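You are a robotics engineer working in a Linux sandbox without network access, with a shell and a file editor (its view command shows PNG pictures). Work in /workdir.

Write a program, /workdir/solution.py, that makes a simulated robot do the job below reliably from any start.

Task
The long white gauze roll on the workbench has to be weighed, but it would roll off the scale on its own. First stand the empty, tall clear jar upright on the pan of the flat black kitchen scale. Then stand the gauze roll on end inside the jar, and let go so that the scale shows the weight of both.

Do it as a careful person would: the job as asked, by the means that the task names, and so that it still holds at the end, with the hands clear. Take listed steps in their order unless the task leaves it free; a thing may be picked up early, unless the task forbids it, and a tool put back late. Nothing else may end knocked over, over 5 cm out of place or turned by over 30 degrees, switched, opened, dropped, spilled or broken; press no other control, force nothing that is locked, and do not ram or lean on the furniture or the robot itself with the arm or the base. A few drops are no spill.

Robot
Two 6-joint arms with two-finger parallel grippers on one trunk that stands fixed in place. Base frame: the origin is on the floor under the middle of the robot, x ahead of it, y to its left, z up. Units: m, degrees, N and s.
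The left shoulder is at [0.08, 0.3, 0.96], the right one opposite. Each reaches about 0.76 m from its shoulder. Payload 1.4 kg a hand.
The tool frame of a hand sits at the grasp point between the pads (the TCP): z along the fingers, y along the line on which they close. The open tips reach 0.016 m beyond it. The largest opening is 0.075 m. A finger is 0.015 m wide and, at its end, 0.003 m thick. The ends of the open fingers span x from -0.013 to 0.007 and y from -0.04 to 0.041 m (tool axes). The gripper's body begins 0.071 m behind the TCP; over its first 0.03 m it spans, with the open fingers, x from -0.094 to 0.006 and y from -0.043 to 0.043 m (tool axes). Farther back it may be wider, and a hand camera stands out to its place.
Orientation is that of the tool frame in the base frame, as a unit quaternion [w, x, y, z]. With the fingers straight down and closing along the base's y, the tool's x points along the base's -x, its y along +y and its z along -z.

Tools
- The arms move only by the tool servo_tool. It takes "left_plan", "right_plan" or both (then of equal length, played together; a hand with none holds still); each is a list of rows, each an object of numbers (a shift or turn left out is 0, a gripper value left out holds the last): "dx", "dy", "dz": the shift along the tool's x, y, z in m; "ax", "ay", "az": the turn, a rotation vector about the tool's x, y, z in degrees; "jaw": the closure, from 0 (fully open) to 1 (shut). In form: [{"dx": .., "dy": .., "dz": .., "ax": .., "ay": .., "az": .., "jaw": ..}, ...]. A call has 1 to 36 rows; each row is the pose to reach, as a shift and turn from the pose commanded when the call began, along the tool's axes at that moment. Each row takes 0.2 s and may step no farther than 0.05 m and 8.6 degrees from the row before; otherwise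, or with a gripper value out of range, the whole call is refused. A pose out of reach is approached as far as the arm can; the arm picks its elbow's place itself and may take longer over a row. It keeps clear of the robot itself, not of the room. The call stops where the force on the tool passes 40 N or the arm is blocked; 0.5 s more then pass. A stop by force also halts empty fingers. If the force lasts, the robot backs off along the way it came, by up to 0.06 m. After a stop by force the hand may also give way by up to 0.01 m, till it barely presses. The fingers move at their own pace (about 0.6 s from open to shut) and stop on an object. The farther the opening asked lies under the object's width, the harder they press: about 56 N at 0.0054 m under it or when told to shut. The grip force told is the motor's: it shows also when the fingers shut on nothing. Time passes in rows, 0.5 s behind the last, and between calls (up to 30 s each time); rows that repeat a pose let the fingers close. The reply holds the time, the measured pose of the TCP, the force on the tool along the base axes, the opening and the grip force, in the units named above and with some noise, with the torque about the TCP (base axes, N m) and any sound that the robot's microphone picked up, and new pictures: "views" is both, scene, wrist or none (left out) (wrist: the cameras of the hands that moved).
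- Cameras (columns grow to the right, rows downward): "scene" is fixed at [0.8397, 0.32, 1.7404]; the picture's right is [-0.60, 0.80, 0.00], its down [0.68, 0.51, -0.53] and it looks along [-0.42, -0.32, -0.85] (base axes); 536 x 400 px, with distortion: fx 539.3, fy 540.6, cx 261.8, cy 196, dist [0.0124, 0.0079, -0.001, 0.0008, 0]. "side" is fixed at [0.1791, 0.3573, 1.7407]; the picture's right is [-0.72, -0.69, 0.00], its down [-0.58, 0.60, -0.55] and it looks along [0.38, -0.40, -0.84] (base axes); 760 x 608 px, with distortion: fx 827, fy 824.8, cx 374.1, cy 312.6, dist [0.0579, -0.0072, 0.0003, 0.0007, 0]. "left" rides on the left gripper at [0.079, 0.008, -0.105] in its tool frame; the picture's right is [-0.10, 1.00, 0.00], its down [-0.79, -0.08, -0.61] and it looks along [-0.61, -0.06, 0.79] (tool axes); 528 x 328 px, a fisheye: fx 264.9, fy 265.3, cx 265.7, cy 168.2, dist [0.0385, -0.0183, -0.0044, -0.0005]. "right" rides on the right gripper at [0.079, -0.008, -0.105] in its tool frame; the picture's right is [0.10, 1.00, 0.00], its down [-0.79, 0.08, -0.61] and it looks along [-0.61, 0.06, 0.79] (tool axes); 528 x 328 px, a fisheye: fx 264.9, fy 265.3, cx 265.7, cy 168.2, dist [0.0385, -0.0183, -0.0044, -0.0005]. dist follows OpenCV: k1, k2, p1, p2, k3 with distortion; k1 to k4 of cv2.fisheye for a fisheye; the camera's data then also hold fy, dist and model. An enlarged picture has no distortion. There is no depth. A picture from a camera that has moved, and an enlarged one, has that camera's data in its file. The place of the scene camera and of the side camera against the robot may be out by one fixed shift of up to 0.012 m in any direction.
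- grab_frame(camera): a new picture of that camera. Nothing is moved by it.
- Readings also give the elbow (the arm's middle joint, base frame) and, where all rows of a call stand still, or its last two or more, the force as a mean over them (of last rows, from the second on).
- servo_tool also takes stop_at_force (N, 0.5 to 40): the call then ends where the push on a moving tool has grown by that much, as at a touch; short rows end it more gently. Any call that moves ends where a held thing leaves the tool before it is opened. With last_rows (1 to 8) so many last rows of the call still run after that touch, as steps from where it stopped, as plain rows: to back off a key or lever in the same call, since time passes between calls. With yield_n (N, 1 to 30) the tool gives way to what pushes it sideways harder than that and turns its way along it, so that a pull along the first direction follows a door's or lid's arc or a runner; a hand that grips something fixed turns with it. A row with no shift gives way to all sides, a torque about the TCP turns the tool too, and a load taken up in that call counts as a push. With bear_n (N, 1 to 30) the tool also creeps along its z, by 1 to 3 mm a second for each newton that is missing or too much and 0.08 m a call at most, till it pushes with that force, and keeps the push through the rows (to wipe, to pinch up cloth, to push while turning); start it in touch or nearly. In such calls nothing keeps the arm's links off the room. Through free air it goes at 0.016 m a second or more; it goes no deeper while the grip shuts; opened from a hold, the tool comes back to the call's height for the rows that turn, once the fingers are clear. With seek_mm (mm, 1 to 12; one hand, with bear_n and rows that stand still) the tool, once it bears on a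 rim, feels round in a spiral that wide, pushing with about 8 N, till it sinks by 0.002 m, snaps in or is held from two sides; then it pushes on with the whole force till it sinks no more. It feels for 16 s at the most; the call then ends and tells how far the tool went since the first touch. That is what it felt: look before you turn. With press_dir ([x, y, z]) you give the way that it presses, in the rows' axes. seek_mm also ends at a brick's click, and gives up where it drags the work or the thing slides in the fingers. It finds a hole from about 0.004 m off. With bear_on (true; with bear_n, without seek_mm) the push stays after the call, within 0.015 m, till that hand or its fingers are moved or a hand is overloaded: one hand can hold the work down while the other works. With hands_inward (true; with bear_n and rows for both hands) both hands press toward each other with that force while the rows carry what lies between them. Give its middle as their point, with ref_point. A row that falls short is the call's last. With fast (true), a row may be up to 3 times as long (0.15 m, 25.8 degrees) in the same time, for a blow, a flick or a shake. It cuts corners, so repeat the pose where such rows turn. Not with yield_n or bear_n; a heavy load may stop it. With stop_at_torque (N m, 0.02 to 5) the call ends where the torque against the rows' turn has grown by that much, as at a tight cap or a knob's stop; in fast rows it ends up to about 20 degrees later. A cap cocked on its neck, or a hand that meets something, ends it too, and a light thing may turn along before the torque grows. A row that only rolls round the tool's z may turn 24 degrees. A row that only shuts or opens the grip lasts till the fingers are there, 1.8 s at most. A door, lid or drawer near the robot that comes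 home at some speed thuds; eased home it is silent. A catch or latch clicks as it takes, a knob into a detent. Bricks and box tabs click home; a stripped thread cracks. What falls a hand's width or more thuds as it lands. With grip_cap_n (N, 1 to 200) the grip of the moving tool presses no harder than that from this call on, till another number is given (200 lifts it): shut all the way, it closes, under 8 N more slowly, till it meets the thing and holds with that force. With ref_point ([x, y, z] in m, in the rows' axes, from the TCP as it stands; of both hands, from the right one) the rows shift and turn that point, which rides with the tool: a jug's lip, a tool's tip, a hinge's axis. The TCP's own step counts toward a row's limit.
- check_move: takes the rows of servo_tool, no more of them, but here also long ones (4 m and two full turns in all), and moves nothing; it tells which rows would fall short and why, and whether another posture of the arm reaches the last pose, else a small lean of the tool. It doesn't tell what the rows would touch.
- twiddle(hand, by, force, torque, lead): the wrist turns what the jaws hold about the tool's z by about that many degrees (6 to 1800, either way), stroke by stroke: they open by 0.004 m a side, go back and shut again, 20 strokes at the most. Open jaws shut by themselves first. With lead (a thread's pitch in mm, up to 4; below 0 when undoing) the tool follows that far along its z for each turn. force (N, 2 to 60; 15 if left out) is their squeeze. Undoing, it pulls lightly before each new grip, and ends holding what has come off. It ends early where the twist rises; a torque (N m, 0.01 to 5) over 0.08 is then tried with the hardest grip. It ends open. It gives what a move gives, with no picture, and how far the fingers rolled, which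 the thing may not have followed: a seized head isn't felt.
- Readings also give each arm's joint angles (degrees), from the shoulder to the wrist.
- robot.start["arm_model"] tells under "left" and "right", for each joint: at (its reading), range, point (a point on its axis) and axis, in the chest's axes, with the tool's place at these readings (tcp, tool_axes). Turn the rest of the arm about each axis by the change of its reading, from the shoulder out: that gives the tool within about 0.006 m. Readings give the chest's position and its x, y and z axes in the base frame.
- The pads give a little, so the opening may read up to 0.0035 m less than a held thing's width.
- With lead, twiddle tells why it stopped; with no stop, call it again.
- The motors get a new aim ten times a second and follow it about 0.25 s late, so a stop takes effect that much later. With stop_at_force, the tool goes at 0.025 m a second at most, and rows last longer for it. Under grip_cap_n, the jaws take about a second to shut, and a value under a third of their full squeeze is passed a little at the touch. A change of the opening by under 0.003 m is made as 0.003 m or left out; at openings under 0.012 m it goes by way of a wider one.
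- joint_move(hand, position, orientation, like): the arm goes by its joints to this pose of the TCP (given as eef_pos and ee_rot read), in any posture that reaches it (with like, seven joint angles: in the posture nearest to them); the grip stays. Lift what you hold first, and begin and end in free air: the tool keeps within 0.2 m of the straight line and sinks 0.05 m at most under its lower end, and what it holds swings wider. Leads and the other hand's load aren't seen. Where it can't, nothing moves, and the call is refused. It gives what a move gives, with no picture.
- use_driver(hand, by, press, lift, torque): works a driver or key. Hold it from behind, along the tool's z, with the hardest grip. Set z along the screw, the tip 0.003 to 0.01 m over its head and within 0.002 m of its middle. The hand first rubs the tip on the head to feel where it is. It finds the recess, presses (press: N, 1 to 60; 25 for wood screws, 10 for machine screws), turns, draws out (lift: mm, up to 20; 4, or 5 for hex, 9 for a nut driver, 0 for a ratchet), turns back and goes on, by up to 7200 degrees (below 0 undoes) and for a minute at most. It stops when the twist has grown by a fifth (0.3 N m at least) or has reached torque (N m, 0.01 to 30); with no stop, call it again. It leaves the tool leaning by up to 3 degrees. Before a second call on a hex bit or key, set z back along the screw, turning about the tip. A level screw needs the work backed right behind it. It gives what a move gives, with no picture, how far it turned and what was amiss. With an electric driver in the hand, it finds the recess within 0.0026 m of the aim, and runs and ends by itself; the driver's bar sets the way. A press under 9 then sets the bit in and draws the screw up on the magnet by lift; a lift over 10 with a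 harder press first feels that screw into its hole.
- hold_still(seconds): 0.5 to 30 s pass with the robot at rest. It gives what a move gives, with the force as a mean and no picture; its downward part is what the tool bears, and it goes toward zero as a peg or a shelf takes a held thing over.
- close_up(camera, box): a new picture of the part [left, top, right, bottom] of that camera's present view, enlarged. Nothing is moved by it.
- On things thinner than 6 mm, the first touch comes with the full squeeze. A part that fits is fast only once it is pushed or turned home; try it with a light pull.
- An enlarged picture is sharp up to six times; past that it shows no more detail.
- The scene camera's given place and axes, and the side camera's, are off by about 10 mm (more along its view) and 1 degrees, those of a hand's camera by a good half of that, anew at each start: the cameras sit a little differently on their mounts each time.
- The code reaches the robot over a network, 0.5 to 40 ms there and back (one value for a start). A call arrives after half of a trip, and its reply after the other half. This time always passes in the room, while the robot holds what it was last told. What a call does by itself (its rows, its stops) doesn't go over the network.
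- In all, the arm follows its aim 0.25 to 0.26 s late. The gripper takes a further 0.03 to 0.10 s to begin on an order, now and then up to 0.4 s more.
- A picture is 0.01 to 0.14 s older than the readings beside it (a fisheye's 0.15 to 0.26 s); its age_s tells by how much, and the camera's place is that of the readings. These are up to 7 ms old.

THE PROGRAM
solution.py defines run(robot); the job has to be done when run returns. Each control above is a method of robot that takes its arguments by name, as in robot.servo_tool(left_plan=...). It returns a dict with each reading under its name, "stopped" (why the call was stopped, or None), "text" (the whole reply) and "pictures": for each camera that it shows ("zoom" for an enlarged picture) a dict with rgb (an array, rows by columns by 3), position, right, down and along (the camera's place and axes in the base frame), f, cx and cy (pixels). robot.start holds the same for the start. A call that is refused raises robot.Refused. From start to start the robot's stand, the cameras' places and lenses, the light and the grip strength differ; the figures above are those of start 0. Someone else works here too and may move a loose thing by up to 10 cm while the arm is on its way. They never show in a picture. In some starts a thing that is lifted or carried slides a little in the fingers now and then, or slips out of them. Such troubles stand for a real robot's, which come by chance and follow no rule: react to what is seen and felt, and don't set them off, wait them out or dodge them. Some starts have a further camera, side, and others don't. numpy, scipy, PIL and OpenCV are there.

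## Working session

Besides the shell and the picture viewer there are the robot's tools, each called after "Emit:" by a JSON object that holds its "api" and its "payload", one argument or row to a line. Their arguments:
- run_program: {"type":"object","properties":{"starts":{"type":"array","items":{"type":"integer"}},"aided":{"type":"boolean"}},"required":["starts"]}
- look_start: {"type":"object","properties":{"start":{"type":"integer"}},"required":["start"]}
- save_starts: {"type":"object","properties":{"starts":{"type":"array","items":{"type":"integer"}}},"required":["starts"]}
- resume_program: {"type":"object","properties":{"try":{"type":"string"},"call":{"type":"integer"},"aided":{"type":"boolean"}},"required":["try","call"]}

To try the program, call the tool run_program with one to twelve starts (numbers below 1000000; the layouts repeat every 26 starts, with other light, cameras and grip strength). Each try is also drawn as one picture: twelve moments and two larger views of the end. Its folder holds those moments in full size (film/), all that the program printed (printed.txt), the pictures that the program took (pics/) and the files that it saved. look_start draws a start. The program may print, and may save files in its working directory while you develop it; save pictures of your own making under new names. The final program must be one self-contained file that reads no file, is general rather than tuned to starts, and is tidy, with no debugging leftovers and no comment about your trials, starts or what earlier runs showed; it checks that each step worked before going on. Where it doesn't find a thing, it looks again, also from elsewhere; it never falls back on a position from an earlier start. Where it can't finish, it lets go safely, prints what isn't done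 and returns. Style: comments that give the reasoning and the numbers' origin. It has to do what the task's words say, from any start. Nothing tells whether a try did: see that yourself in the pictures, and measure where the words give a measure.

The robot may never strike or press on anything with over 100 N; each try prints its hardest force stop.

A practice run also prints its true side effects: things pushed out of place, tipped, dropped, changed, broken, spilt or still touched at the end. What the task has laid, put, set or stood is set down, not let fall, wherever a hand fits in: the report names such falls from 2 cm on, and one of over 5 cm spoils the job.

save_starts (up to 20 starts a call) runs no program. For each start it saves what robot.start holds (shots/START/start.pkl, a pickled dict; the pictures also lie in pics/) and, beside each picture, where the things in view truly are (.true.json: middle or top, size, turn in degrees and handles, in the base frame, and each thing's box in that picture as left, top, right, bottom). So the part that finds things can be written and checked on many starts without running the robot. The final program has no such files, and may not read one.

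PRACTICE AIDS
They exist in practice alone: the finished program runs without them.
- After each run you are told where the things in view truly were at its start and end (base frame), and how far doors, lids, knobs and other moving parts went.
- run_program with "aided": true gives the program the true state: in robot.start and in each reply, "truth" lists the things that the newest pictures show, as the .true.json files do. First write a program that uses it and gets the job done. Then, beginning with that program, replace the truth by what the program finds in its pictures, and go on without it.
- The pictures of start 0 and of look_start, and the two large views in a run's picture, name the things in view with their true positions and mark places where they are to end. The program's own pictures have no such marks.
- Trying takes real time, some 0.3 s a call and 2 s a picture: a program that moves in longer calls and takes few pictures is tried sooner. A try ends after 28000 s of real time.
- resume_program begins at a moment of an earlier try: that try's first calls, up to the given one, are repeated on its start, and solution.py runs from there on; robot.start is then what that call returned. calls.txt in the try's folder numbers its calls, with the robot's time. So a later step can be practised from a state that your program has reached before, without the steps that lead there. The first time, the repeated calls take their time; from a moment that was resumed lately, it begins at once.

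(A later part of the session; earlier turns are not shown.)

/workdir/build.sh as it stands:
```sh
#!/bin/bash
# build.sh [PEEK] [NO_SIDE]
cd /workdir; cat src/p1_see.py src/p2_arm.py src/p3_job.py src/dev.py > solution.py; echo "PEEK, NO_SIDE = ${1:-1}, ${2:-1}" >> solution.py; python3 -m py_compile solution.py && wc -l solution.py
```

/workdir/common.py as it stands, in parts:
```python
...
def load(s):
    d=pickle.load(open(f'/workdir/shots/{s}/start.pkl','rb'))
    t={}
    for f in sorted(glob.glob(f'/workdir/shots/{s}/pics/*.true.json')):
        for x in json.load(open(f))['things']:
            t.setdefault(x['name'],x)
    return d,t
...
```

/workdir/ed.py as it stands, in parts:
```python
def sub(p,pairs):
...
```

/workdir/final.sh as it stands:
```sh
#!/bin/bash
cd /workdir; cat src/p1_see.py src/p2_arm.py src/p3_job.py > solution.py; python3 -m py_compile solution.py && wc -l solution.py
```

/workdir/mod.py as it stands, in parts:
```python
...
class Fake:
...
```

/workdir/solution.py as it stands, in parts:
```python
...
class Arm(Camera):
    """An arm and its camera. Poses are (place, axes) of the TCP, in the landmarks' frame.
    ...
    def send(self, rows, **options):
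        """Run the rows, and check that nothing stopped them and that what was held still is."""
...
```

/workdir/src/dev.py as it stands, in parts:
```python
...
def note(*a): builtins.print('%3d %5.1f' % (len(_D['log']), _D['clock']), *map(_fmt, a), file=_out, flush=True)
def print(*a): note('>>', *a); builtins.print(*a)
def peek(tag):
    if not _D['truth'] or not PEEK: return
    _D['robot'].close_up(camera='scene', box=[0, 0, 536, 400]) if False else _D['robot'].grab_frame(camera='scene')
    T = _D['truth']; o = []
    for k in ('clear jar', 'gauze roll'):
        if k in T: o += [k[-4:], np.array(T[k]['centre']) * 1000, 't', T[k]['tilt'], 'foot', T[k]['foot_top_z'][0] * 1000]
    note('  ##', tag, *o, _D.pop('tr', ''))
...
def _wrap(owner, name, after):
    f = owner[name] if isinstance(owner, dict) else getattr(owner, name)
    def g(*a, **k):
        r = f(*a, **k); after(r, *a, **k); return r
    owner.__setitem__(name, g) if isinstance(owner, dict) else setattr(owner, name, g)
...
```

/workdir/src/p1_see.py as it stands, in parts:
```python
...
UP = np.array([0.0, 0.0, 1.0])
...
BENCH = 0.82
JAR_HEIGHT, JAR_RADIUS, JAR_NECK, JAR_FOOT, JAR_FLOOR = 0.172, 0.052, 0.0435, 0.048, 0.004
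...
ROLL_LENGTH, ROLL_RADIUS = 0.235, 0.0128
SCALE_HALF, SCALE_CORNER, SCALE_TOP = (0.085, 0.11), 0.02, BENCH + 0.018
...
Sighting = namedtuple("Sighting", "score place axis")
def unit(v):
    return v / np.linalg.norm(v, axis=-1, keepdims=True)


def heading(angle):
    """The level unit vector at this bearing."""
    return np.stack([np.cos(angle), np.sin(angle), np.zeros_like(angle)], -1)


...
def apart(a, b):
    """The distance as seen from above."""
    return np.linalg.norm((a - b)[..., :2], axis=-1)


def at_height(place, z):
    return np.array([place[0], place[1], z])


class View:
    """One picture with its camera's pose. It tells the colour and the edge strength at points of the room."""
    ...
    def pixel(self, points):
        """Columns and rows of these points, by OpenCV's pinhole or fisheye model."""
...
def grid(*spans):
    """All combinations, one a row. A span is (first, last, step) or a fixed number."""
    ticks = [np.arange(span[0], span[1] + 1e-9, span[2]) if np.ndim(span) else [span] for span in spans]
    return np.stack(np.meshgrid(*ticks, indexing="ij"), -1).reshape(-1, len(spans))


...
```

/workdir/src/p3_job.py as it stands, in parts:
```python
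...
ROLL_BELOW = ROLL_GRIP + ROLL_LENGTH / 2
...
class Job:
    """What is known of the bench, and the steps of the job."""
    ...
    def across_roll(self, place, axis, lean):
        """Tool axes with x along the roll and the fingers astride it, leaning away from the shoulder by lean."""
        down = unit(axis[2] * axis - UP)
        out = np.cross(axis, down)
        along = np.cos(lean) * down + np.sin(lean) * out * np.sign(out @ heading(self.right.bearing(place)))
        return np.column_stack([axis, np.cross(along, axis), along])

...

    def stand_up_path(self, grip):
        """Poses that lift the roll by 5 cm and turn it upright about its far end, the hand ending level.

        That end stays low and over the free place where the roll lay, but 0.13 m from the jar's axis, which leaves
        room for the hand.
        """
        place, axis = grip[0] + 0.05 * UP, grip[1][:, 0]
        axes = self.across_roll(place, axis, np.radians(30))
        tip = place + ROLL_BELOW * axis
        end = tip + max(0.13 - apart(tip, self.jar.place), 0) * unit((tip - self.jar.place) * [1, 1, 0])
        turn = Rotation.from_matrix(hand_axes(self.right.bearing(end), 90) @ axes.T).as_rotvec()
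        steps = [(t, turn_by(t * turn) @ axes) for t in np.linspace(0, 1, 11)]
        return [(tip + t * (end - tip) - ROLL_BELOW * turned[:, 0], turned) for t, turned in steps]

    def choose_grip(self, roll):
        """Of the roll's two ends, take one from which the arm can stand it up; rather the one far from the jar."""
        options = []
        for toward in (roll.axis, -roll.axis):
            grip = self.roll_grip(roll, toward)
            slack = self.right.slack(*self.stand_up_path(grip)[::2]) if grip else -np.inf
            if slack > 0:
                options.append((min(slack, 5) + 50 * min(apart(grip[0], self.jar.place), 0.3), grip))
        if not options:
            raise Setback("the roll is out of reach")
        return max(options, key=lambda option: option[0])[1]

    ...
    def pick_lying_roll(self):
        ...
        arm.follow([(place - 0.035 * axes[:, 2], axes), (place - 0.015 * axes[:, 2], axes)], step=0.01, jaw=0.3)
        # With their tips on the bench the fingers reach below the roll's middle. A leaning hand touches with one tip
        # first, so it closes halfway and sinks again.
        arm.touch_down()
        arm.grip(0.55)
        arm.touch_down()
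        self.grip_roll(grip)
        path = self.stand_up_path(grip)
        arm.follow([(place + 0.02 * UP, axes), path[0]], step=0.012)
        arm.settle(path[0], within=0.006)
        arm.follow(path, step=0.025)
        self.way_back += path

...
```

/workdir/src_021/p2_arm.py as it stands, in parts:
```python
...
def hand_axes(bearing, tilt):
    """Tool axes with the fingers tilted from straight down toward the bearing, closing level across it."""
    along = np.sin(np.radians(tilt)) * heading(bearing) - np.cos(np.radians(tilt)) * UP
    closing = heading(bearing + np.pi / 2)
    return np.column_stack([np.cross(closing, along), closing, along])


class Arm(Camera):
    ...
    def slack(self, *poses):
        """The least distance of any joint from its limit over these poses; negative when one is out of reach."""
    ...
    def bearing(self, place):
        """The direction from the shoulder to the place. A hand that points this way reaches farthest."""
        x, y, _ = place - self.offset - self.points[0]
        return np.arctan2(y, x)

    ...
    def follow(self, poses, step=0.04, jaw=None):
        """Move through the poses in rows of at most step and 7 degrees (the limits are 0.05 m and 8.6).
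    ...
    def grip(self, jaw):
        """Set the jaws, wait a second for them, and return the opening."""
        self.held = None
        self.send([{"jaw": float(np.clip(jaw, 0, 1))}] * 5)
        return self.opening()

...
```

Emit:
{"api": "run_program", "payload": {
  "starts": [1009,1010,1011,1012],
  "aided": false
}}

```text
start 1009: the program ran to its end; ended at 172 s after 126 calls; force stops 0; side effects: none; picture: runs/024_start1009/film.png
truly, at the start (base frame, m): clear jar middle [0.572, 0.183, 0.906], turned -147.0 degrees; kitchen scale pan top [0.579, 0.004, 0.838], turned 133.0 degrees; gauze roll middle [0.5, -0.204, 0.833], turned -80.0 degrees; steel comb middle [0.445, -0.22, 0.823], turned -112.0 degrees; tape roll middle [0.356, -0.119, 0.845], turned -118.0 degrees; alcohol bottle middle [0.288, -0.119, 0.894], turned 178.0 degrees; pink tub middle [0.496, 0.106, 0.872], turned -147.0 degrees; red spatula middle [0.497, 0.104, 0.874], turned -147.0 degrees; thin flex middle [0.342, -0.039, 0.812]; kitchen scale tare button middle [0.618, 0.115, 0.839], slid to -0.0 (shut 0.0, open 0.002); dryer nozzle middle [0.417, -0.01, 0.849], turned -110.0 degrees; old receipt middle [0.649, -0.149, 0.82], its own corners [[0.586, -0.107, 0.82], [0.591, -0.197, 0.82], [0.711, -0.19, 0.82], [0.706, -0.101, 0.82]], 100% lying open; black flex middle [0.701, -0.361, 0.853]; mauve rag middle [0.697, -0.426, 0.827], its own corners [[0.608, -0.359, 0.824], [0.638, -0.522, 0.821], [0.786, -0.466, 0.824], [0.761, -0.346, 0.823]], 81% lying open; pin brush middle [0.712, -0.266, 0.836], turned -72.0 degrees; black transformer middle [0.47, 0.046, 0.662], turned -137.0 degrees
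truly, at the end (base frame, m): clear jar middle [0.582, 0.01, 0.924], turned -163.0 degrees; kitchen scale pan top [0.579, 0.004, 0.838], turned 133.0 degrees; gauze roll middle [0.582, 0.012, 0.96], turned -158.0 degrees; steel comb middle [0.444, -0.219, 0.823], turned -111.0 degrees; alcohol bottle middle [0.288, -0.119, 0.894], turned 178.0 degrees; tape roll middle [0.356, -0.119, 0.845], turned -118.0 degrees; red spatula middle [0.497, 0.104, 0.874], turned -147.0 degrees; pink tub middle [0.496, 0.106, 0.872], turned -147.0 degrees; thin flex middle [0.342, -0.039, 0.812]; dryer nozzle middle [0.417, -0.01, 0.849], turned -110.0 degrees; kitchen scale tare button middle [0.618, 0.115, 0.839], slid to -0.0 (shut 0.0, open 0.002); black flex middle [0.699, -0.362, 0.852]; old receipt middle [0.649, -0.149, 0.82], its own corners [[0.586, -0.107, 0.82], [0.591, -0.197, 0.82], [0.711, -0.19, 0.82], [0.706, -0.101, 0.82]], 100% lying open; mauve rag middle [0.697, -0.426, 0.827], its own corners [[0.608, -0.359, 0.824], [0.638, -0.522, 0.821], [0.786, -0.466, 0.824], [0.761, -0.346, 0.823]], 81% lying open; pin brush middle [0.712, -0.266, 0.836], turned -72.0 degrees; kitchen scale middle [0.593, 0.016, 0.829], turned 133.0 degrees
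truly, parts that move: kitchen scale tare button slides from 0 (shut) to 2 (open) mm: -0 at the start, -0 to -0 on the way, -0 at the end
Setback: the jar slipped out of the fingers.
Done: the jar stands on the pan, and the roll stands in the jar.

start 1010: the program ran to its end; ended at 138 s after 101 calls; force stops 0; side effects: none; picture: runs/024_start1010/film.png
truly, at the start (base frame, m): clear jar middle [0.564, 0.218, 0.906], turned -142.0 degrees; kitchen scale pan top [0.586, 0.041, 0.838], turned 138.0 degrees; gauze roll middle [0.524, -0.174, 0.833], turned -75.0 degrees; steel comb middle [0.471, -0.193, 0.823], turned -107.0 degrees; pink tub middle [0.494, 0.136, 0.872], turned -142.0 degrees; red spatula middle [0.496, 0.134, 0.874], turned -142.0 degrees; tape roll middle [0.374, -0.1, 0.845], turned -113.0 degrees; alcohol bottle middle [0.306, -0.106, 0.894], turned -177.0 degrees; kitchen scale tare button middle [0.616, 0.155, 0.839], slid to -0.0 (shut 0.0, open 0.002); thin flex middle [0.353, -0.021, 0.812]; dryer nozzle middle [0.426, 0.013, 0.849], turned -106.0 degrees; kitchen scale middle [0.598, 0.054, 0.829], turned 138.0 degrees; black transformer middle [0.474, 0.073, 0.662], turned -132.0 degrees; magenta tub middle [0.724, 0.222, 0.898], turned -132.0 degrees; old receipt middle [0.668, -0.106, 0.82], its own corners [[0.602, -0.069, 0.82], [0.614, -0.158, 0.82], [0.733, -0.142, 0.82], [0.721, -0.053, 0.82]], 100% lying open; black flex middle [0.737, -0.313, 0.853]
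truly, at the end (base frame, m): clear jar middle [0.582, 0.049, 0.924], turned -157.0 degrees; kitchen scale pan top [0.586, 0.041, 0.838], turned 138.0 degrees; gauze roll middle [0.587, 0.051, 0.96], turned 16.0 degrees; steel comb middle [0.47, -0.194, 0.823], turned -106.0 degrees; alcohol bottle middle [0.306, -0.106, 0.894], turned -177.0 degrees; red spatula middle [0.496, 0.134, 0.874], turned -142.0 degrees; pink tub middle [0.494, 0.136, 0.872], turned -142.0 degrees; tape roll middle [0.374, -0.1, 0.845], turned -113.0 degrees; kitchen scale tare button middle [0.616, 0.155, 0.839], slid to -0.0 (shut 0.0, open 0.002); thin flex middle [0.353, -0.021, 0.812]; dryer nozzle middle [0.426, 0.013, 0.849], turned -106.0 degrees; magenta tub middle [0.724, 0.222, 0.898], turned -132.0 degrees; kitchen scale middle [0.598, 0.054, 0.829], turned 138.0 degrees; old receipt middle [0.668, -0.106, 0.82], its own corners [[0.602, -0.069, 0.82], [0.614, -0.158, 0.82], [0.733, -0.142, 0.82], [0.721, -0.053, 0.82]], 100% lying open; black flex middle [0.736, -0.314, 0.852]; mauve rag middle [0.738, -0.378, 0.827], its own corners [[0.644, -0.319, 0.824], [0.688, -0.479, 0.821], [0.831, -0.41, 0.824], [0.796, -0.293, 0.823]], 82% lying open
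truly, parts that move: kitchen scale tare button slides from 0 (shut) to 2 (open) mm: -0 at the start, -0 to -0 on the way, -0 at the end
Done: the jar stands on the pan, and the roll stands in the jar.

start 1011: the program ran to its end; ended at 136 s after 100 calls; force stops 0; side effects: none; picture: runs/024_start1011/film.png
truly, at the start (base frame, m): clear jar middle [0.566, 0.178, 0.906], turned -146.0 degrees; kitchen scale pan top [0.576, 0.0, 0.838], turned 134.0 degrees; gauze roll middle [0.499, -0.21, 0.833], turned -79.0 degrees; steel comb middle [0.445, -0.226, 0.823], turned -111.0 degrees; tape roll middle [0.355, -0.126, 0.845], turned -117.0 degrees; alcohol bottle middle [0.286, -0.127, 0.894], turned 179.0 degrees; pink tub middle [0.491, 0.101, 0.872], turned -146.0 degrees; red spatula middle [0.492, 0.099, 0.874], turned -146.0 degrees; thin flex middle [0.339, -0.046, 0.812]; dryer nozzle middle [0.414, -0.017, 0.849], turned -110.0 degrees; kitchen scale tare button middle [0.613, 0.111, 0.839], slid to -0.0 (shut 0.0, open 0.002); old receipt middle [0.647, -0.152, 0.82], its own corners [[0.585, -0.111, 0.82], [0.59, -0.201, 0.82], [0.71, -0.193, 0.82], [0.704, -0.103, 0.82]], 100% lying open; black flex middle [0.702, -0.363, 0.853]; pin brush middle [0.713, -0.268, 0.836], turned -71.0 degrees; mauve rag middle [0.699, -0.429, 0.827], its own corners [[0.61, -0.363, 0.824], [0.642, -0.525, 0.821], [0.789, -0.467, 0.824], [0.762, -0.348, 0.823]], 81% lying open; black transformer middle [0.466, 0.04, 0.662], turned -136.0 degrees
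truly, at the end (base frame, m): clear jar middle [0.581, 0.003, 0.924], turned -164.0 degrees; kitchen scale pan top [0.576, 0.0, 0.838], turned 134.0 degrees; gauze roll middle [0.584, 0.007, 0.96], turned -167.0 degrees; steel comb middle [0.444, -0.226, 0.823], turned -111.0 degrees; alcohol bottle middle [0.286, -0.127, 0.894], turned 179.0 degrees; tape roll middle [0.355, -0.126, 0.845], turned -117.0 degrees; red spatula middle [0.492, 0.099, 0.874], turned -146.0 degrees; pink tub middle [0.491, 0.101, 0.872], turned -146.0 degrees; thin flex middle [0.339, -0.046, 0.812]; dryer nozzle middle [0.414, -0.017, 0.849], turned -110.0 degrees; kitchen scale tare button middle [0.613, 0.111, 0.839], slid to -0.0 (shut 0.0, open 0.002); old receipt middle [0.647, -0.152, 0.82], its own corners [[0.585, -0.111, 0.82], [0.59, -0.201, 0.82], [0.71, -0.193, 0.82], [0.704, -0.103, 0.82]], 100% lying open; black flex middle [0.7, -0.364, 0.852]; magenta tub middle [0.726, 0.171, 0.898], turned -136.0 degrees; kitchen scale middle [0.589, 0.012, 0.829], turned 134.0 degrees; pin brush middle [0.713, -0.268, 0.836], turned -71.0 degrees
truly, parts that move: kitchen scale tare button slides from 0 (shut) to 2 (open) mm: -0 at the start, -0 to -0 on the way, -0 at the end
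Done: the jar stands on the pan, and the roll stands in the jar.

start 1012: the program ran to its end; ended at 241 s after 171 calls; force stops 0; side effects: paper towel roll on the floor; picture: runs/024_start1012/film.png
truly, at the start (base frame, m): clear jar middle [0.607, 0.216, 0.906], turned -149.0 degrees; kitchen scale pan top [0.609, 0.037, 0.838], turned 131.0 degrees; gauze roll middle [0.523, -0.169, 0.833], turned -81.0 degrees; steel comb middle [0.468, -0.182, 0.823], turned -114.0 degrees; pink tub middle [0.529, 0.142, 0.872], turned -149.0 degrees; red spatula middle [0.53, 0.14, 0.874], turned -149.0 degrees; tape roll middle [0.382, -0.078, 0.845], turned -119.0 degrees; alcohol bottle middle [0.314, -0.076, 0.894], turned 176.0 degrees; dryer nozzle middle [0.447, 0.028, 0.849], turned -112.0 degrees; kitchen scale tare button middle [0.652, 0.147, 0.839], slid to -0.0 (shut 0.0, open 0.002); thin flex middle [0.371, 0.002, 0.812]; black flex middle [0.719, -0.331, 0.853]; black transformer middle [0.501, 0.082, 0.662], turned -139.0 degrees; mauve rag middle [0.713, -0.396, 0.827], its own corners [[0.626, -0.327, 0.824], [0.651, -0.49, 0.821], [0.801, -0.439, 0.824], [0.779, -0.318, 0.823]], 81% lying open; old receipt middle [0.674, -0.117, 0.82], its own corners [[0.613, -0.074, 0.82], [0.614, -0.164, 0.82], [0.734, -0.161, 0.82], [0.733, -0.071, 0.82]], 100% lying open; kitchen scale middle [0.623, 0.049, 0.829], turned 131.0 degrees
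truly, at the end (base frame, m): clear jar middle [0.605, 0.039, 0.924], turned -160.0 degrees; kitchen scale pan top [0.609, 0.037, 0.838], turned 131.0 degrees; gauze roll middle [0.118, -0.271, 0.013], turned -26.0 degrees; red spatula middle [0.53, 0.14, 0.874], turned -149.0 degrees; pink tub middle [0.529, 0.142, 0.872], turned -149.0 degrees; steel comb middle [0.468, -0.182, 0.823], turned -114.0 degrees; alcohol bottle middle [0.314, -0.076, 0.894], turned 176.0 degrees; tape roll middle [0.382, -0.078, 0.845], turned -119.0 degrees; dryer nozzle middle [0.447, 0.028, 0.849], turned -112.0 degrees; thin flex middle [0.371, 0.002, 0.812]; kitchen scale tare button middle [0.652, 0.147, 0.839], slid to -0.0 (shut 0.0, open 0.002); kitchen scale middle [0.623, 0.049, 0.829], turned 131.0 degrees; black flex middle [0.718, -0.332, 0.852]; mauve rag middle [0.713, -0.396, 0.827], its own corners [[0.626, -0.327, 0.824], [0.651, -0.49, 0.821], [0.801, -0.439, 0.824], [0.779, -0.318, 0.823]], 81% lying open; old receipt middle [0.674, -0.117, 0.82], its own corners [[0.613, -0.074, 0.82], [0.614, -0.164, 0.82], [0.734, -0.161, 0.82], [0.733, -0.071, 0.82]], 100% lying open; black transformer middle [0.501, 0.082, 0.662], turned -139.0 degrees
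truly, parts that move: kitchen scale tare button slides from 0 (shut) to 2 (open) mm: -0 at the start, -0 to -0 on the way, -0 at the end
Setback: the roll slipped out of the fingers.
Setback: the roll is not to be seen.
Setback: the roll is not to be seen.
Setback: the roll is not to be seen.
Setback: the roll is not to be seen.
Not done: the jar stands on the pan, but the roll was not seen standing in it.
```

```bash
cd /workdir && sed -n 58,100p runs/024_start1012/calls.txt | cut -c1-200; ls runs/024_start1012/film; ls runs/024_start1012/pics | grep png | tr '\n' ' '
```

```text
58 81.5 s servo_tool
59 83.2 s servo_tool
60 85.0 s servo_tool
61 86.7 s servo_tool
62 88.4 s servo_tool
63 90.2 s servo_tool
64 91.9 s servo_tool
65 92.8 s servo_tool
66 96.3 s servo_tool
67 98.3 s servo_tool
68 99.6 s servo_tool
69 100.7 s servo_tool
70 103.2 s servo_tool
71 104.4 s servo_tool
72 104.4 s grab_frame
73 105.9 s grab_frame
74 107.6 s grab_frame
75 109.4 s close_up
76 109.4 s close_up
77 109.5 s close_up
78 111.5 s close_up
79 111.5 s close_up
80 111.5 s close_up
81 113.1 s close_up
82 113.1 s close_up
83 113.1 s close_up
84 122.9 s servo_tool
85 122.9 s grab_frame
86 123.0 s close_up
87 125.3 s servo_tool
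88 125.4 s grab_frame
89 125.4 s close_up
90 128.2 s servo_tool
91 128.2 s grab_frame
92 128.3 s close_up
93 130.9 s servo_tool
94 132.4 s servo_tool
95 134.1 s servo_tool
96 135.3 s servo_tool
97 135.3 s grab_frame
98 137.0 s grab_frame
99 138.9 s grab_frame
100 141.2 s close_up
00_0s.png
01_10s.png
02_26s.png
03_50s.png
04_61s.png
05_85s.png
06_103s.png
07_123s.png
08_144s.png
09_181s.png
10_205s.png
11_241s.png
000_left.png 000_right.png 000_scene.png 000_side.png 001_scene.png 002_side.png 005_left.png 007_right.png 009_scene.png 010_side.png 011_left.png 012_zoom.png 014_zoom.png 015_zoom.png 017_scene.png 018_side.png 019_left.png 020_zoom.png 054_scene.png 055_side.png 056_left.png 057_zoom.png 059_zoom.png 060_zoom.png 063_right.png 064_zoom.png 068_right.png 087_scene.png 088_side.png 089_left.png 090_zoom.png 091_zoom.png 092_zoom.png 093_zoom.png 095_zoom.png 096_zoom.png 097_zoom.png 098_zoom.png 099_zoom.png 102_right.png 103_zoom.png 105_right.png 106_zoom.png 108_right.png 109_zoom.png 115_scene.png 116_side.png 117_left.png 118_zoom.png 119_zoom.png 120_zoom.png 121_zoom.png 123_zoom.png 124_zoom.png 125_zoom.png 126_zoom.png 127_zoom.png 130_right.png 131_zoom.png 133_right.png 134_zoom.png 136_right.png 137_zoom.png 143_scene.png 144_side.png 145_left.png 146_zoom.png 147_zoom.png 148_zoom.png 149_zoom.png 150_zoom.png 151_zoom.png 152_zoom.png 154_zoom.png 155_zoom.png 158_right.png 159_zoom.png 161_right.png 162_zoom.png 164_right.png 165_zoom.png 171_scene.png 172_side.png 173_left.png 174_zoom.png 175_zoom.png 176_zoom.png 177_zoom.png 178_zoom.png 179_zoom.png 180_left.png 181_zoom.png 182_zoom.png 185_right.png 186_zoom.png 188_right.png 189_zoom.png 191_right.png 192_zoom.png 
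```

View /workdir/runs/024_start1012/film.png

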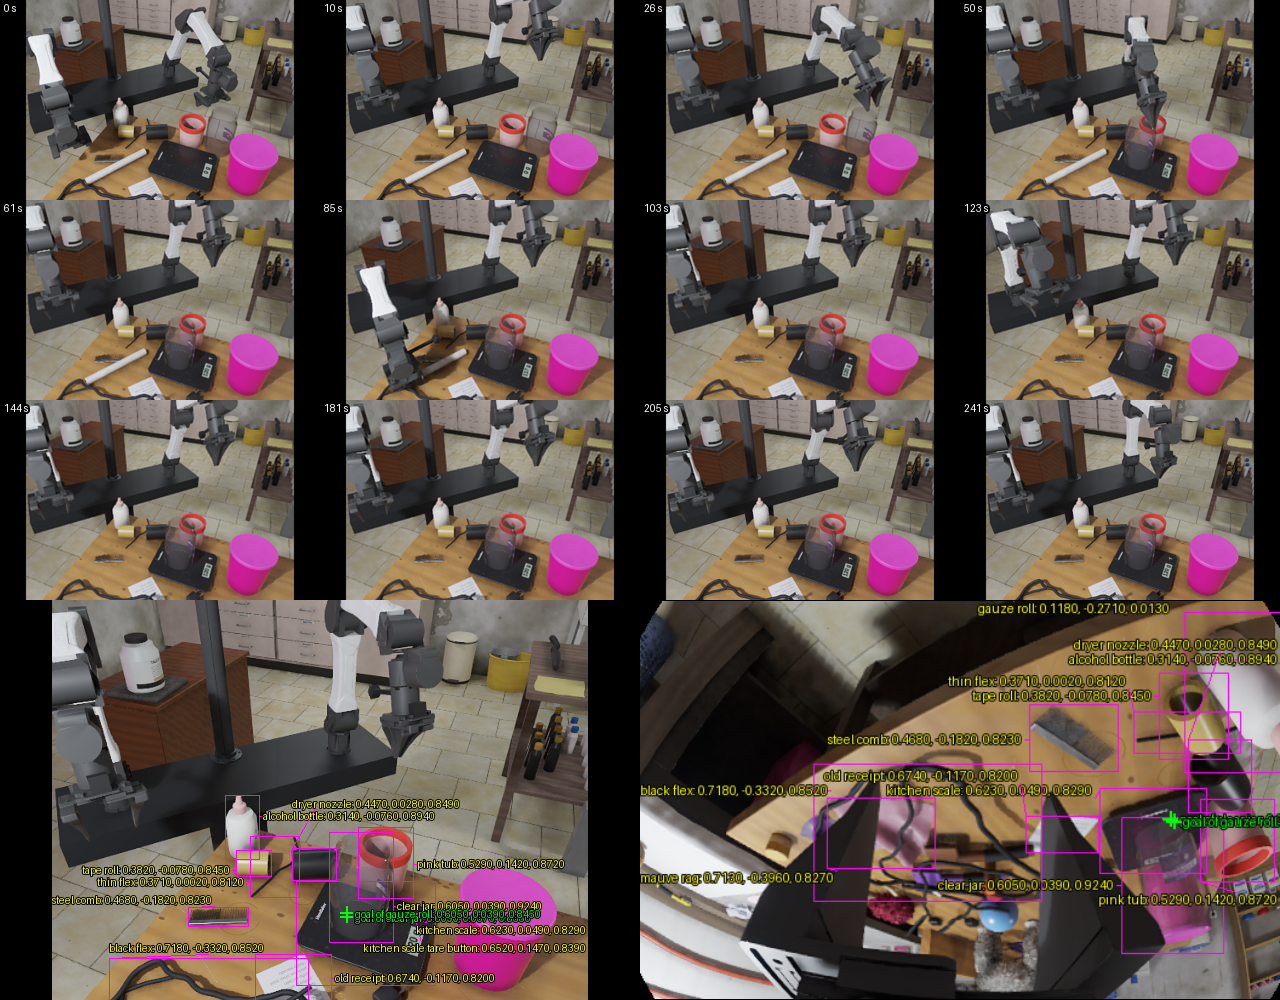

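```bash
cd /workdir && cp -r src src_024 && ./build.sh 1 0
```

```text
1444 solution.py
```

Emit:
{"api": "run_program", "payload": {
  "starts": [1012],
  "aided": true
}}

```text
start 1012: the program ran to its end; ended at 144 s after 121 calls; force stops 0; side effects: none; picture: runs/025_start1012/film.png
truly, at the start (base frame, m): clear jar middle [0.607, 0.216, 0.906], turned -149.0 degrees; kitchen scale pan top [0.609, 0.037, 0.838], turned 131.0 degrees; gauze roll middle [0.523, -0.169, 0.833], turned -81.0 degrees; steel comb middle [0.468, -0.182, 0.823], turned -114.0 degrees; pink tub middle [0.529, 0.142, 0.872], turned -149.0 degrees; red spatula middle [0.53, 0.14, 0.874], turned -149.0 degrees; tape roll middle [0.382, -0.078, 0.845], turned -119.0 degrees; alcohol bottle middle [0.314, -0.076, 0.894], turned 176.0 degrees; dryer nozzle middle [0.447, 0.028, 0.849], turned -112.0 degrees; kitchen scale tare button middle [0.652, 0.147, 0.839], slid to -0.0 (shut 0.0, open 0.002); thin flex middle [0.371, 0.002, 0.812]; black flex middle [0.719, -0.331, 0.853]; black transformer middle [0.501, 0.082, 0.662], turned -139.0 degrees; mauve rag middle [0.713, -0.396, 0.827], its own corners [[0.626, -0.327, 0.824], [0.651, -0.49, 0.821], [0.801, -0.439, 0.824], [0.779, -0.318, 0.823]], 81% lying open; old receipt middle [0.674, -0.117, 0.82], its own corners [[0.613, -0.074, 0.82], [0.614, -0.164, 0.82], [0.734, -0.161, 0.82], [0.733, -0.071, 0.82]], 100% lying open; kitchen scale middle [0.623, 0.049, 0.829], turned 131.0 degrees
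truly, at the end (base frame, m): clear jar middle [0.608, 0.041, 0.924], turned -155.0 degrees; kitchen scale pan top [0.609, 0.037, 0.838], turned 131.0 degrees; gauze roll middle [0.611, 0.047, 0.96], turned -149.0 degrees; red spatula middle [0.53, 0.14, 0.874], turned -149.0 degrees; pink tub middle [0.529, 0.142, 0.872], turned -149.0 degrees; steel comb middle [0.468, -0.182, 0.823], turned -114.0 degrees; alcohol bottle middle [0.314, -0.076, 0.894], turned 176.0 degrees; tape roll middle [0.382, -0.078, 0.845], turned -119.0 degrees; dryer nozzle middle [0.447, 0.028, 0.849], turned -112.0 degrees; thin flex middle [0.371, 0.002, 0.812]; kitchen scale tare button middle [0.652, 0.147, 0.839], slid to -0.0 (shut 0.0, open 0.002); kitchen scale middle [0.623, 0.049, 0.829], turned 131.0 degrees; black flex middle [0.717, -0.333, 0.851]; mauve rag middle [0.713, -0.396, 0.827], its own corners [[0.626, -0.327, 0.824], [0.651, -0.49, 0.821], [0.801, -0.439, 0.824], [0.779, -0.318, 0.823]], 81% lying open; old receipt middle [0.674, -0.117, 0.82], its own corners [[0.613, -0.074, 0.82], [0.614, -0.164, 0.82], [0.734, -0.161, 0.82], [0.733, -0.071, 0.82]], 100% lying open; black transformer middle [0.501, 0.082, 0.662], turned -139.0 degrees
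truly, parts that move: kitchen scale tare button slides from 0 (shut) to 2 (open) mm: -0 at the start, -0 to 0.2 on the way, -0 at the end
Done: the jar stands on the pan, and the roll stands in the jar.
```

```bash
cd /workdir && grep -n "roll near" -A16 runs/025_start1012/out.txt | cut -c1-250 | head -30
```

```text
43: 65  80.0 roll near 0.17 [536 -155 828] [-0.10 0.99 0.01] [2.8 -10.6 -4.3]
44: 67  81.5 roll near 0.14 [537 -158 828] [-0.09 1.00 -0.00] [0.77 -3.0 -4.5]
45- 70  87.5 touch right [548 -229 836] [3.5 0.10 5.8]
46- 72  91.0 touch right [550 -229 836] [1.0 0.10 4.1]
47- 73  92.7 roll grip 25
48- 74  92.7   ## gripped  jar [606 41 924] t 0 foot 838 roll [531 -167 833] t 22 foot 816 
49- 76  95.4 settle right [-2.4 -1.1 -1.6] [3.2 0.84 17.3] 25
50- 77  95.4   ## settled  jar [606 41 924] t 0 foot 838 roll [525 -169 871] t 7 foot 852 
51- 79  99.3 scale scene 0.42 [635 63 838] [-0.76 -0.65 0.00]
52- 80  99.3 scale scene 0.26 [635 64 838] [-0.76 -0.65 0.00]
53- 81  99.3 register left 0.33 [-0.08 0.26 -0.43] [2.6 1.7 0.62]
54- 81  99.3 jar rough 0.14 [617 56 1014] [-0.42 1.3] [0.09 0.10 0.14]
55- 84  99.3 jar rough 0.13 [617 55 1014] [-0.86 0.78] [0.10 0.12 0.13]
56- 84  99.3 jar off pan [6.5 -0.26] True
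57- 86 109.5 settle right [-1.8 -0.86 2.2] [0.00 0.00 0.00] 25
58- 87 109.5   ## settled  jar [606 41 924] t 0 foot 838 roll [563 -30 1161] t 91 foot 1042 
59- 90 109.5 upright roll 0.25 [569 -14.2 1166] [-0.05 0.05 1.00] [9.3 -11.7 -12.4]
60- 91 109.5   ## hover  jar [606 41 924] t 0 foot 838 roll [563 -29 1161] t 91 foot 1042 
```

```bash
cd /workdir && cat > t_sl.py <<'EOF'
import pickle,glob,numpy as np,sys
from scipy.spatial.transform import Rotation as R
np.set_printoptions(precision=0,suppress=True,linewidth=200)
for run in sorted(sum((glob.glob('runs/'+p) for p in sys.argv[1:]),[])):
    try:L,F=pickle.load(open(run+'/log.pkl','rb'))
    except Exception:continue
    o=[];last=None;ops=[];lo=[]
    for n,kw,r in L:
        if n=='servo_tool':
            last=r
            if 'right_plan' in kw and 0.015<r['right_opening']<0.028:ops.append('%.1f'%(r['right_opening']*1000))
            if 'left_plan' in kw and r['left_opening']<0.007:
                x='%.0f'%(r['left_opening']*1000)
                if not lo or lo[-1]!=x:lo.append(x)
        if n=='grab_frame' and kw['camera']=='scene' and last and 0.015<last['right_opening']<0.028:
            T=[t for t in r.get('truth') or [] if t['name']=='gauze roll']
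            if T:
                A=R.from_quat(np.roll(last['right_ee_rot'],-1)).as_matrix()
                o.append('%3.0f,%3.0f'%tuple(((np.array(T[0]['centre'])-last['right_eef_pos'])@A*1000)[[0,2]]))
    if o:print(run[5:].ljust(13),' |'.join(o[:5]),' op',min(ops),max(ops),' jar',','.join(lo))
EOF
python3 t_sl.py '015*' '017*' '018*' '019*' '020*' '025*'
```

```text
015_start0     92,  4 | 92,  3 | 85,  1 | 85,  1 | 84,  2  op 25.2 25.2  jar 2,4,2,4,3
015_start34    85,  4 | 86,  5 | 87,  1 | 87,  1 | 86,  2  op 24.8 24.8  jar 5,7
015_start4     95,  3 | 94, 15 | 92, 32 | 92, 32 | 92, 30  op 24.8 25.2  jar 6
015_start8     86,  4 | 87,  5 | 88, -0 | 88, -0 | 87, -0  op 24.9 24.9  jar 6,7
017_start11    75,  1 | 78,  2 | 79,  1 | 79,  2 | 78,  2  op 24.7 24.7  jar 3,5,4,3,7
017_start18    89,  6 | 89, 12 |101,  5 |100,  4 |100,  4  op 24.6 24.8  jar 7,2,3
017_start21    75,  2 | 77,  4 | 84, 22 | 83, 22 | 83, 22  op 25.0 25.4  jar 4,5,2
017_start22    82,  3 | 84,  7 | 98,  6 | 99,  6 | 99,  6  op 25.0 25.0  jar 7,3,2,0,2,4
017_start23    80,  3 | 80,  9 |101,  6 |100,  8 |100,  8  op 24.8 25.2  jar 4
017_start24    82,  2 | 84,  6 | 90,  4 | 89,  4 | 89,  4  op 24.7 25.0  jar 5,6
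018_start22    80,  4 | 81,  8 | 94,  6 | 95,  7 | 95,  7  op 25.0 25.3  jar 7,4
018_start25    78,  6 | 76, 28 | 85, 30 | 85, 29 | 85, 29  op 24.8 26.2  jar 3,6,2,7
018_start26    78,  4 | 79,  2 | 72,  2 | 71,  2 | 71,  2  op 25.0 25.0  jar 3,5
018_start27    86,  3 | 88, -1 | 78,  1 | 77,  1 | 77,  1  op 24.9 25.2  jar 5,4,7
018_start28    81,  4 | 80,  5 | 88,  0 | 88,  1 | 88,  1  op 24.9 25.2  jar 7,4
018_start29    72,  2 | 73,  0 | 69, -2 | 69, -1 | 69, -1  op 24.8 24.8  jar 3,6,2,3,5
019_start101   81,  4 | 82, 12 |100,  8 | 99,  9 | 99,  9  op 24.8 24.8  jar 4
019_start202   82,  5 | 83,  9 | 93,  6 | 94,  5 | 94,  5  op 24.8 25.0  jar 5,4,2,4,2,7
019_start303   77,  3 | 77, 14 | 75, 12 | 76, 12 | 76, 12  op 25.0 25.0  jar 4,2,5,0,5
019_start404   82,  6 | 84, 13 | 96, 40 | 96, 37 | 96, 37  op 24.4 24.8  jar 5,4
019_start505   76,  2 | 77,  2 | 78,  2 | 78,  4 | 78,  4  op 24.7 25.0  jar 5,4
019_start606   80,  4 | 82,  7 | 83,  2 | 82,  2 | 82,  2  op 25.0 25.0  jar 
020_start30    81,  4 | 81,  6 | 82, 19 | 84, 21 | 84, 18  op 24.6 25.1  jar 6,0,5,4,3,7
020_start31    86,  6 | 85, 12  op 24.6 24.8  jar 5,4,3,7
020_start32    82,  6 | 79,  8 | 81, 14 | 96,  7 | 96,  8  op 25.0 25.2  jar 7,6
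020_start33    86,  4 | 87,  8 |100,  6  op 24.9 24.9  jar 4,3,5,2,7
020_start35    82,  5 | 83,  7  op 25.1 25.1  jar 4
020_start36    82,  2 | 83,  6 | 90,  8  op 24.8 25.1  jar 5
025_start1012  83,  3 | 83,  6 | 91,  5 | 89,  5 | 89,  5  op 25.0 25.0  jar 7,5,2
```

```bash
cd /workdir && cat > t_turn.py <<'EOF'
from mod import *
np.set_printoptions(precision=0,suppress=True,linewidth=200)
import json
S=sys.argv[1] if len(sys.argv)>1 else '38'
d=pickle.load(open(f'shots/{S}/start.pkl','rb'));T={}
for f in glob.glob(f'shots/{S}/pics/*.true.json'):
    t=json.load(open(f));t=t if isinstance(t,list) else t.get('things',t);T.update({x['name']:x for x in t})
job=Job(Fake(d));r=T['gauze roll'];pan=np.array(T['kitchen scale pan']['top'])
job.jar=Sighting(1,pan+JAR_HEIGHT*UP,UP);sc=at_height(T['kitchen scale']['centre'],SCALE_TOP);job.scale=Sighting(1,sc,unit(pan-sc))
roll=Sighting(1,np.array(r['centre']),heading(np.radians(r['yaw'])))
path=job.stand_up_path(job.choose_grip(roll))
g=grid((0.2,0.95,0.001),(-0.55,0.3,0.001),BENCH).reshape(751,851,3)[::-1,::-1]
u,v=View(d['pictures']['side']).pixel(g);im=cv2.remap(d['pictures']['side']['rgb'][:,:,::-1],u.astype('f'),v.astype('f'),1)
P=lambda p:(int((0.3-p[1])*1000),int((0.95-p[0])*1000))
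for p,A in path:
    up=-A[:,0];foot=p-ROLL_BELOW*up;h=unit(up*[1,1,0]+1e-9)
    print('elev %3.0f dir %4.0f'%(np.degrees(np.arcsin(min(1,up[2]))),np.degrees(np.arctan2(up[1],up[0]))),'closing tilt %3.0f'%np.degrees(np.arcsin(A[2,1])),'tcp',p*1000,'cam',(p+A@[.079,0,-.105])*1000,'slack %.0f'%job.right.slack((p,A)))
    cv2.line(im,P(foot),P(foot+ROLL_LENGTH*h),(0,255,0),1)
cv2.circle(im,P(pan),52,(255,0,0),2);cv2.imwrite('v/a.jpg',im)
EOF
python3 t_turn.py
```

```text
elev  -0 dir  -75 closing tilt  30 tcp [ 561. -284.  883.] cam [ 489. -221.  974.] slack 47
elev   8 dir  -70 closing tilt  35 tcp [ 576. -277.  909.] cam [ 488. -213.  983.] slack 52
elev  16 dir  -66 closing tilt  38 tcp [ 587. -266.  936.] cam [ 485. -204.  992.] slack 58
elev  25 dir  -62 closing tilt  38 tcp [ 593. -251.  963.] cam [ 480. -194.  999.] slack 65
elev  34 dir  -58 closing tilt  37 tcp [ 595. -234.  989.] cam [ 474. -185. 1004.] slack 71
elev  43 dir  -55 closing tilt  34 tcp [ 591. -213. 1012.] cam [ 466. -175. 1007.] slack 74
elev  52 dir  -52 closing tilt  29 tcp [ 583. -191. 1033.] cam [ 457. -167. 1009.] slack 70
elev  62 dir  -49 closing tilt  23 tcp [ 571. -168. 1050.] cam [ 447. -159. 1008.] slack 65
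elev  71 dir  -46 closing tilt  16 tcp [ 554. -145. 1062.] cam [ 436. -152. 1005.] slack 59
elev  81 dir  -43 closing tilt   8 tcp [ 534. -122. 1070.] cam [ 426. -147. 1000.] slack 53
elev  90 dir   79 closing tilt  -0 tcp [ 512. -101. 1072.] cam [ 416. -143.  993.] slack 47
```

View /workdir/v/a.jpg

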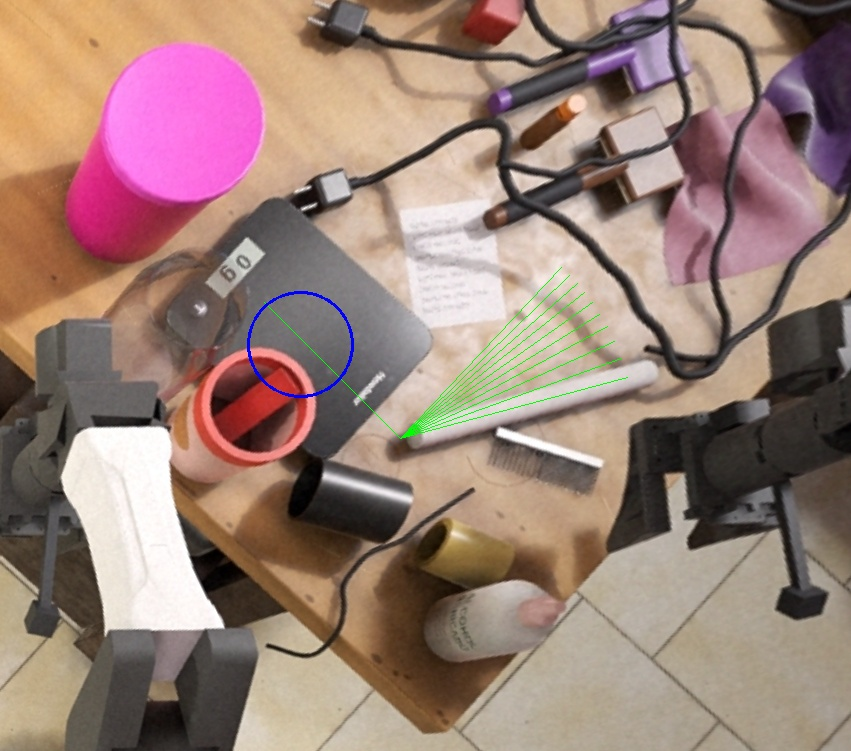

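```bash
cd /workdir && python3 - <<'EOF'
from ed import *
sub('src/p3_job.py',[
(("    def stand_up_path(self, grip):","    def choose_grip"),
'''    def stand_up_path(self, grip):
        """Poses that turn the roll upright about its far end, so that a slip at any point would do little harm.

        That end stays 2 cm up, over the free place where the roll lay, but 0.13 m from the jar's axis to leave room
        for the hand. At a slope of 25 degrees the gripper's body clears the bench; from there on the fingers are
        level, and the roll rests on the lower one.
        """
        place, axis = grip[0] + 0.02 * UP, grip[1][:, 0]
        tip = place + ROLL_BELOW * axis
        end = tip + max(0.13 - apart(tip, self.jar.place), 0) * unit((tip - self.jar.place) * [1, 1, 0])
        cradle = self.across_roll(place, unit(axis - np.tan(np.radians(25)) * UP), np.pi / 2)
        turns = Slerp([0, 0.5, 1], Rotation.from_matrix([grip[1], cradle, hand_axes(self.right.bearing(end), 90)]))
        return [(foot - ROLL_BELOW * axes[:, 0], axes)
                for foot, axes in zip(np.linspace(tip, end, 13), turns(np.linspace(0, 1, 13)).as_matrix())]

'''),
("""        arm.follow([(place + 0.02 * UP, axes), path[0]], step=0.012)
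""",""),
])
EOF
python3 t_turn.py 38; for s in $(ls shots | sort -n | head -26); do python3 t_turn.py $s 2>&1 | awk '{printf "%s ", $NF} END{print ""}'; done | sort | uniq | awk 'NR%3==1'
```

```text
elev  -0 dir  -75 closing tilt   3 tcp [ 561. -284.  853.] cam [ 535. -209.  958.] slack 15
elev   4 dir  -72 closing tilt  17 tcp [ 569. -281.  865.] cam [ 514. -209.  960.] slack 41
elev   8 dir  -71 closing tilt  31 tcp [ 574. -277.  879.] cam [ 493. -210.  957.] slack 52
elev  12 dir  -70 closing tilt  44 tcp [ 575. -274.  894.] cam [ 473. -213.  949.] slack 54
elev  17 dir  -70 closing tilt  56 tcp [ 572. -271.  908.] cam [ 456. -216.  936.] slack 55
elev  21 dir  -72 closing tilt  64 tcp [ 566. -269.  922.] cam [ 444. -220.  919.] slack 37
elev  25 dir  -75 closing tilt  65 tcp [ 556. -266.  933.] cam [ 436. -224.  899.] slack 10
elev  36 dir  -74 closing tilt  54 tcp [ 554. -248.  964.] cam [ 435. -216.  916.] slack 16
elev  47 dir  -73 closing tilt  43 tcp [ 549. -225.  991.] cam [ 433. -205.  931.] slack 23
elev  57 dir  -73 closing tilt  32 tcp [ 542. -198. 1013.] cam [ 430. -192.  944.] slack 29
elev  68 dir  -72 closing tilt  22 tcp [ 533. -167. 1029.] cam [ 426. -177.  953.] slack 35
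elev  79 dir  -71 closing tilt  11 tcp [ 523. -134. 1039.] cam [ 421. -160.  960.] slack 39
elev  90 dir   22 closing tilt   0 tcp [ 512. -101. 1042.] cam [ 416. -143.  963.] slack 41
14 40 47 50 51 36 7 14 21 27 33 38 41 
15 41 53 55 55 37 10 16 23 30 35 39 41 
17 41 54 56 49 36 6 13 21 28 34 35 36 
18 38 41 44 47 34 4 12 19 26 32 37 42 
18 43 46 49 51 35 8 15 21 28 34 38 42 
19 43 48 50 51 35 7 14 21 28 34 38 42 
22 45 48 51 42 32 2 10 18 26 32 34 37 
```

```bash
cd /workdir && python3 - <<'EOF'
from ed import *
sub('src/p3_job.py',[
("""        for the hand. At a slope of 25 degrees the gripper's body clears the bench; from there on the fingers are
        level, and the roll rests on the lower one.
""","""        for the hand. At a slope of 30 degrees the gripper's body is well clear of the bench; from there on the fingers
        are as level as the wrist allows, and the roll rests on the lower one.
"""),
("""        cradle = self.across_roll(place, unit(axis - np.tan(np.radians(25)) * UP), np.pi / 2)
""","""        sloping = unit(axis - np.tan(np.radians(30)) * UP)
        for lean in np.radians(range(90, 29, -3)):
            cradle = self.across_roll(place, sloping, lean)
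            if self.right.slack((tip - ROLL_BELOW * sloping, cradle)) > 8:
                break
"""),
])
EOF
cat > src/inject_drop.py <<'EOF'


# dev only: emulate the roll leaving the fingers
import os
_CASES = [(3, 0.55), (6, 0.55), (8, 0.55), (10, 0.55)]
for _i in range(1000):
    try: os.mkdir('/tmp/inject/%d' % _i); break
    except FileExistsError: pass
_CASE = list(_CASES[_i % len(_CASES)])
_follow = Arm.follow
def _follow2(s, poses, step=0.04, jaw=None):
    if s.held == 'roll' and _CASE and len(poses) == 13:
        k, j = _CASE; note('>> INJECT', k, j); _CASE.clear()
        _follow(s, poses[:k], step); peek('before drop'); _follow(s, poses[k:k + 2], step, j)
        for _ in range(3): peek('drop'); time.sleep(0.1)
        s.send([{'jaw': 1.0}] * 3); peek('shut again')
        return _follow(s, poses[k + 2:], step)
    return _follow(s, poses, step, jaw)
Arm.follow = _follow2
_wrap(Job, 'pick_lying_roll', lambda r, s: peek('stood'))
EOF
awk 'length>120{print FILENAME":"FNR}' src/p[123]*.py; python3 t_turn.py 38 | sed -n 6,8p; ./build.sh 1 0; cat src/inject_drop.py >> solution.py; python3 -m py_compile solution.py; rm -rf /tmp/inject; mkdir -m 777 /tmp/inject
```

```text
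elev  26 dir  -71 closing tilt  60 tcp [ 566. -263.  934.] cam [ 444. -216.  926.] slack 41
elev  30 dir  -75 closing tilt  60 tcp [ 554. -259.  948.] cam [ 435. -220.  908.] slack 13
elev  40 dir  -74 closing tilt  50 tcp [ 551. -240.  975.] cam [ 434. -212.  923.] slack 19
1448 solution.py
```

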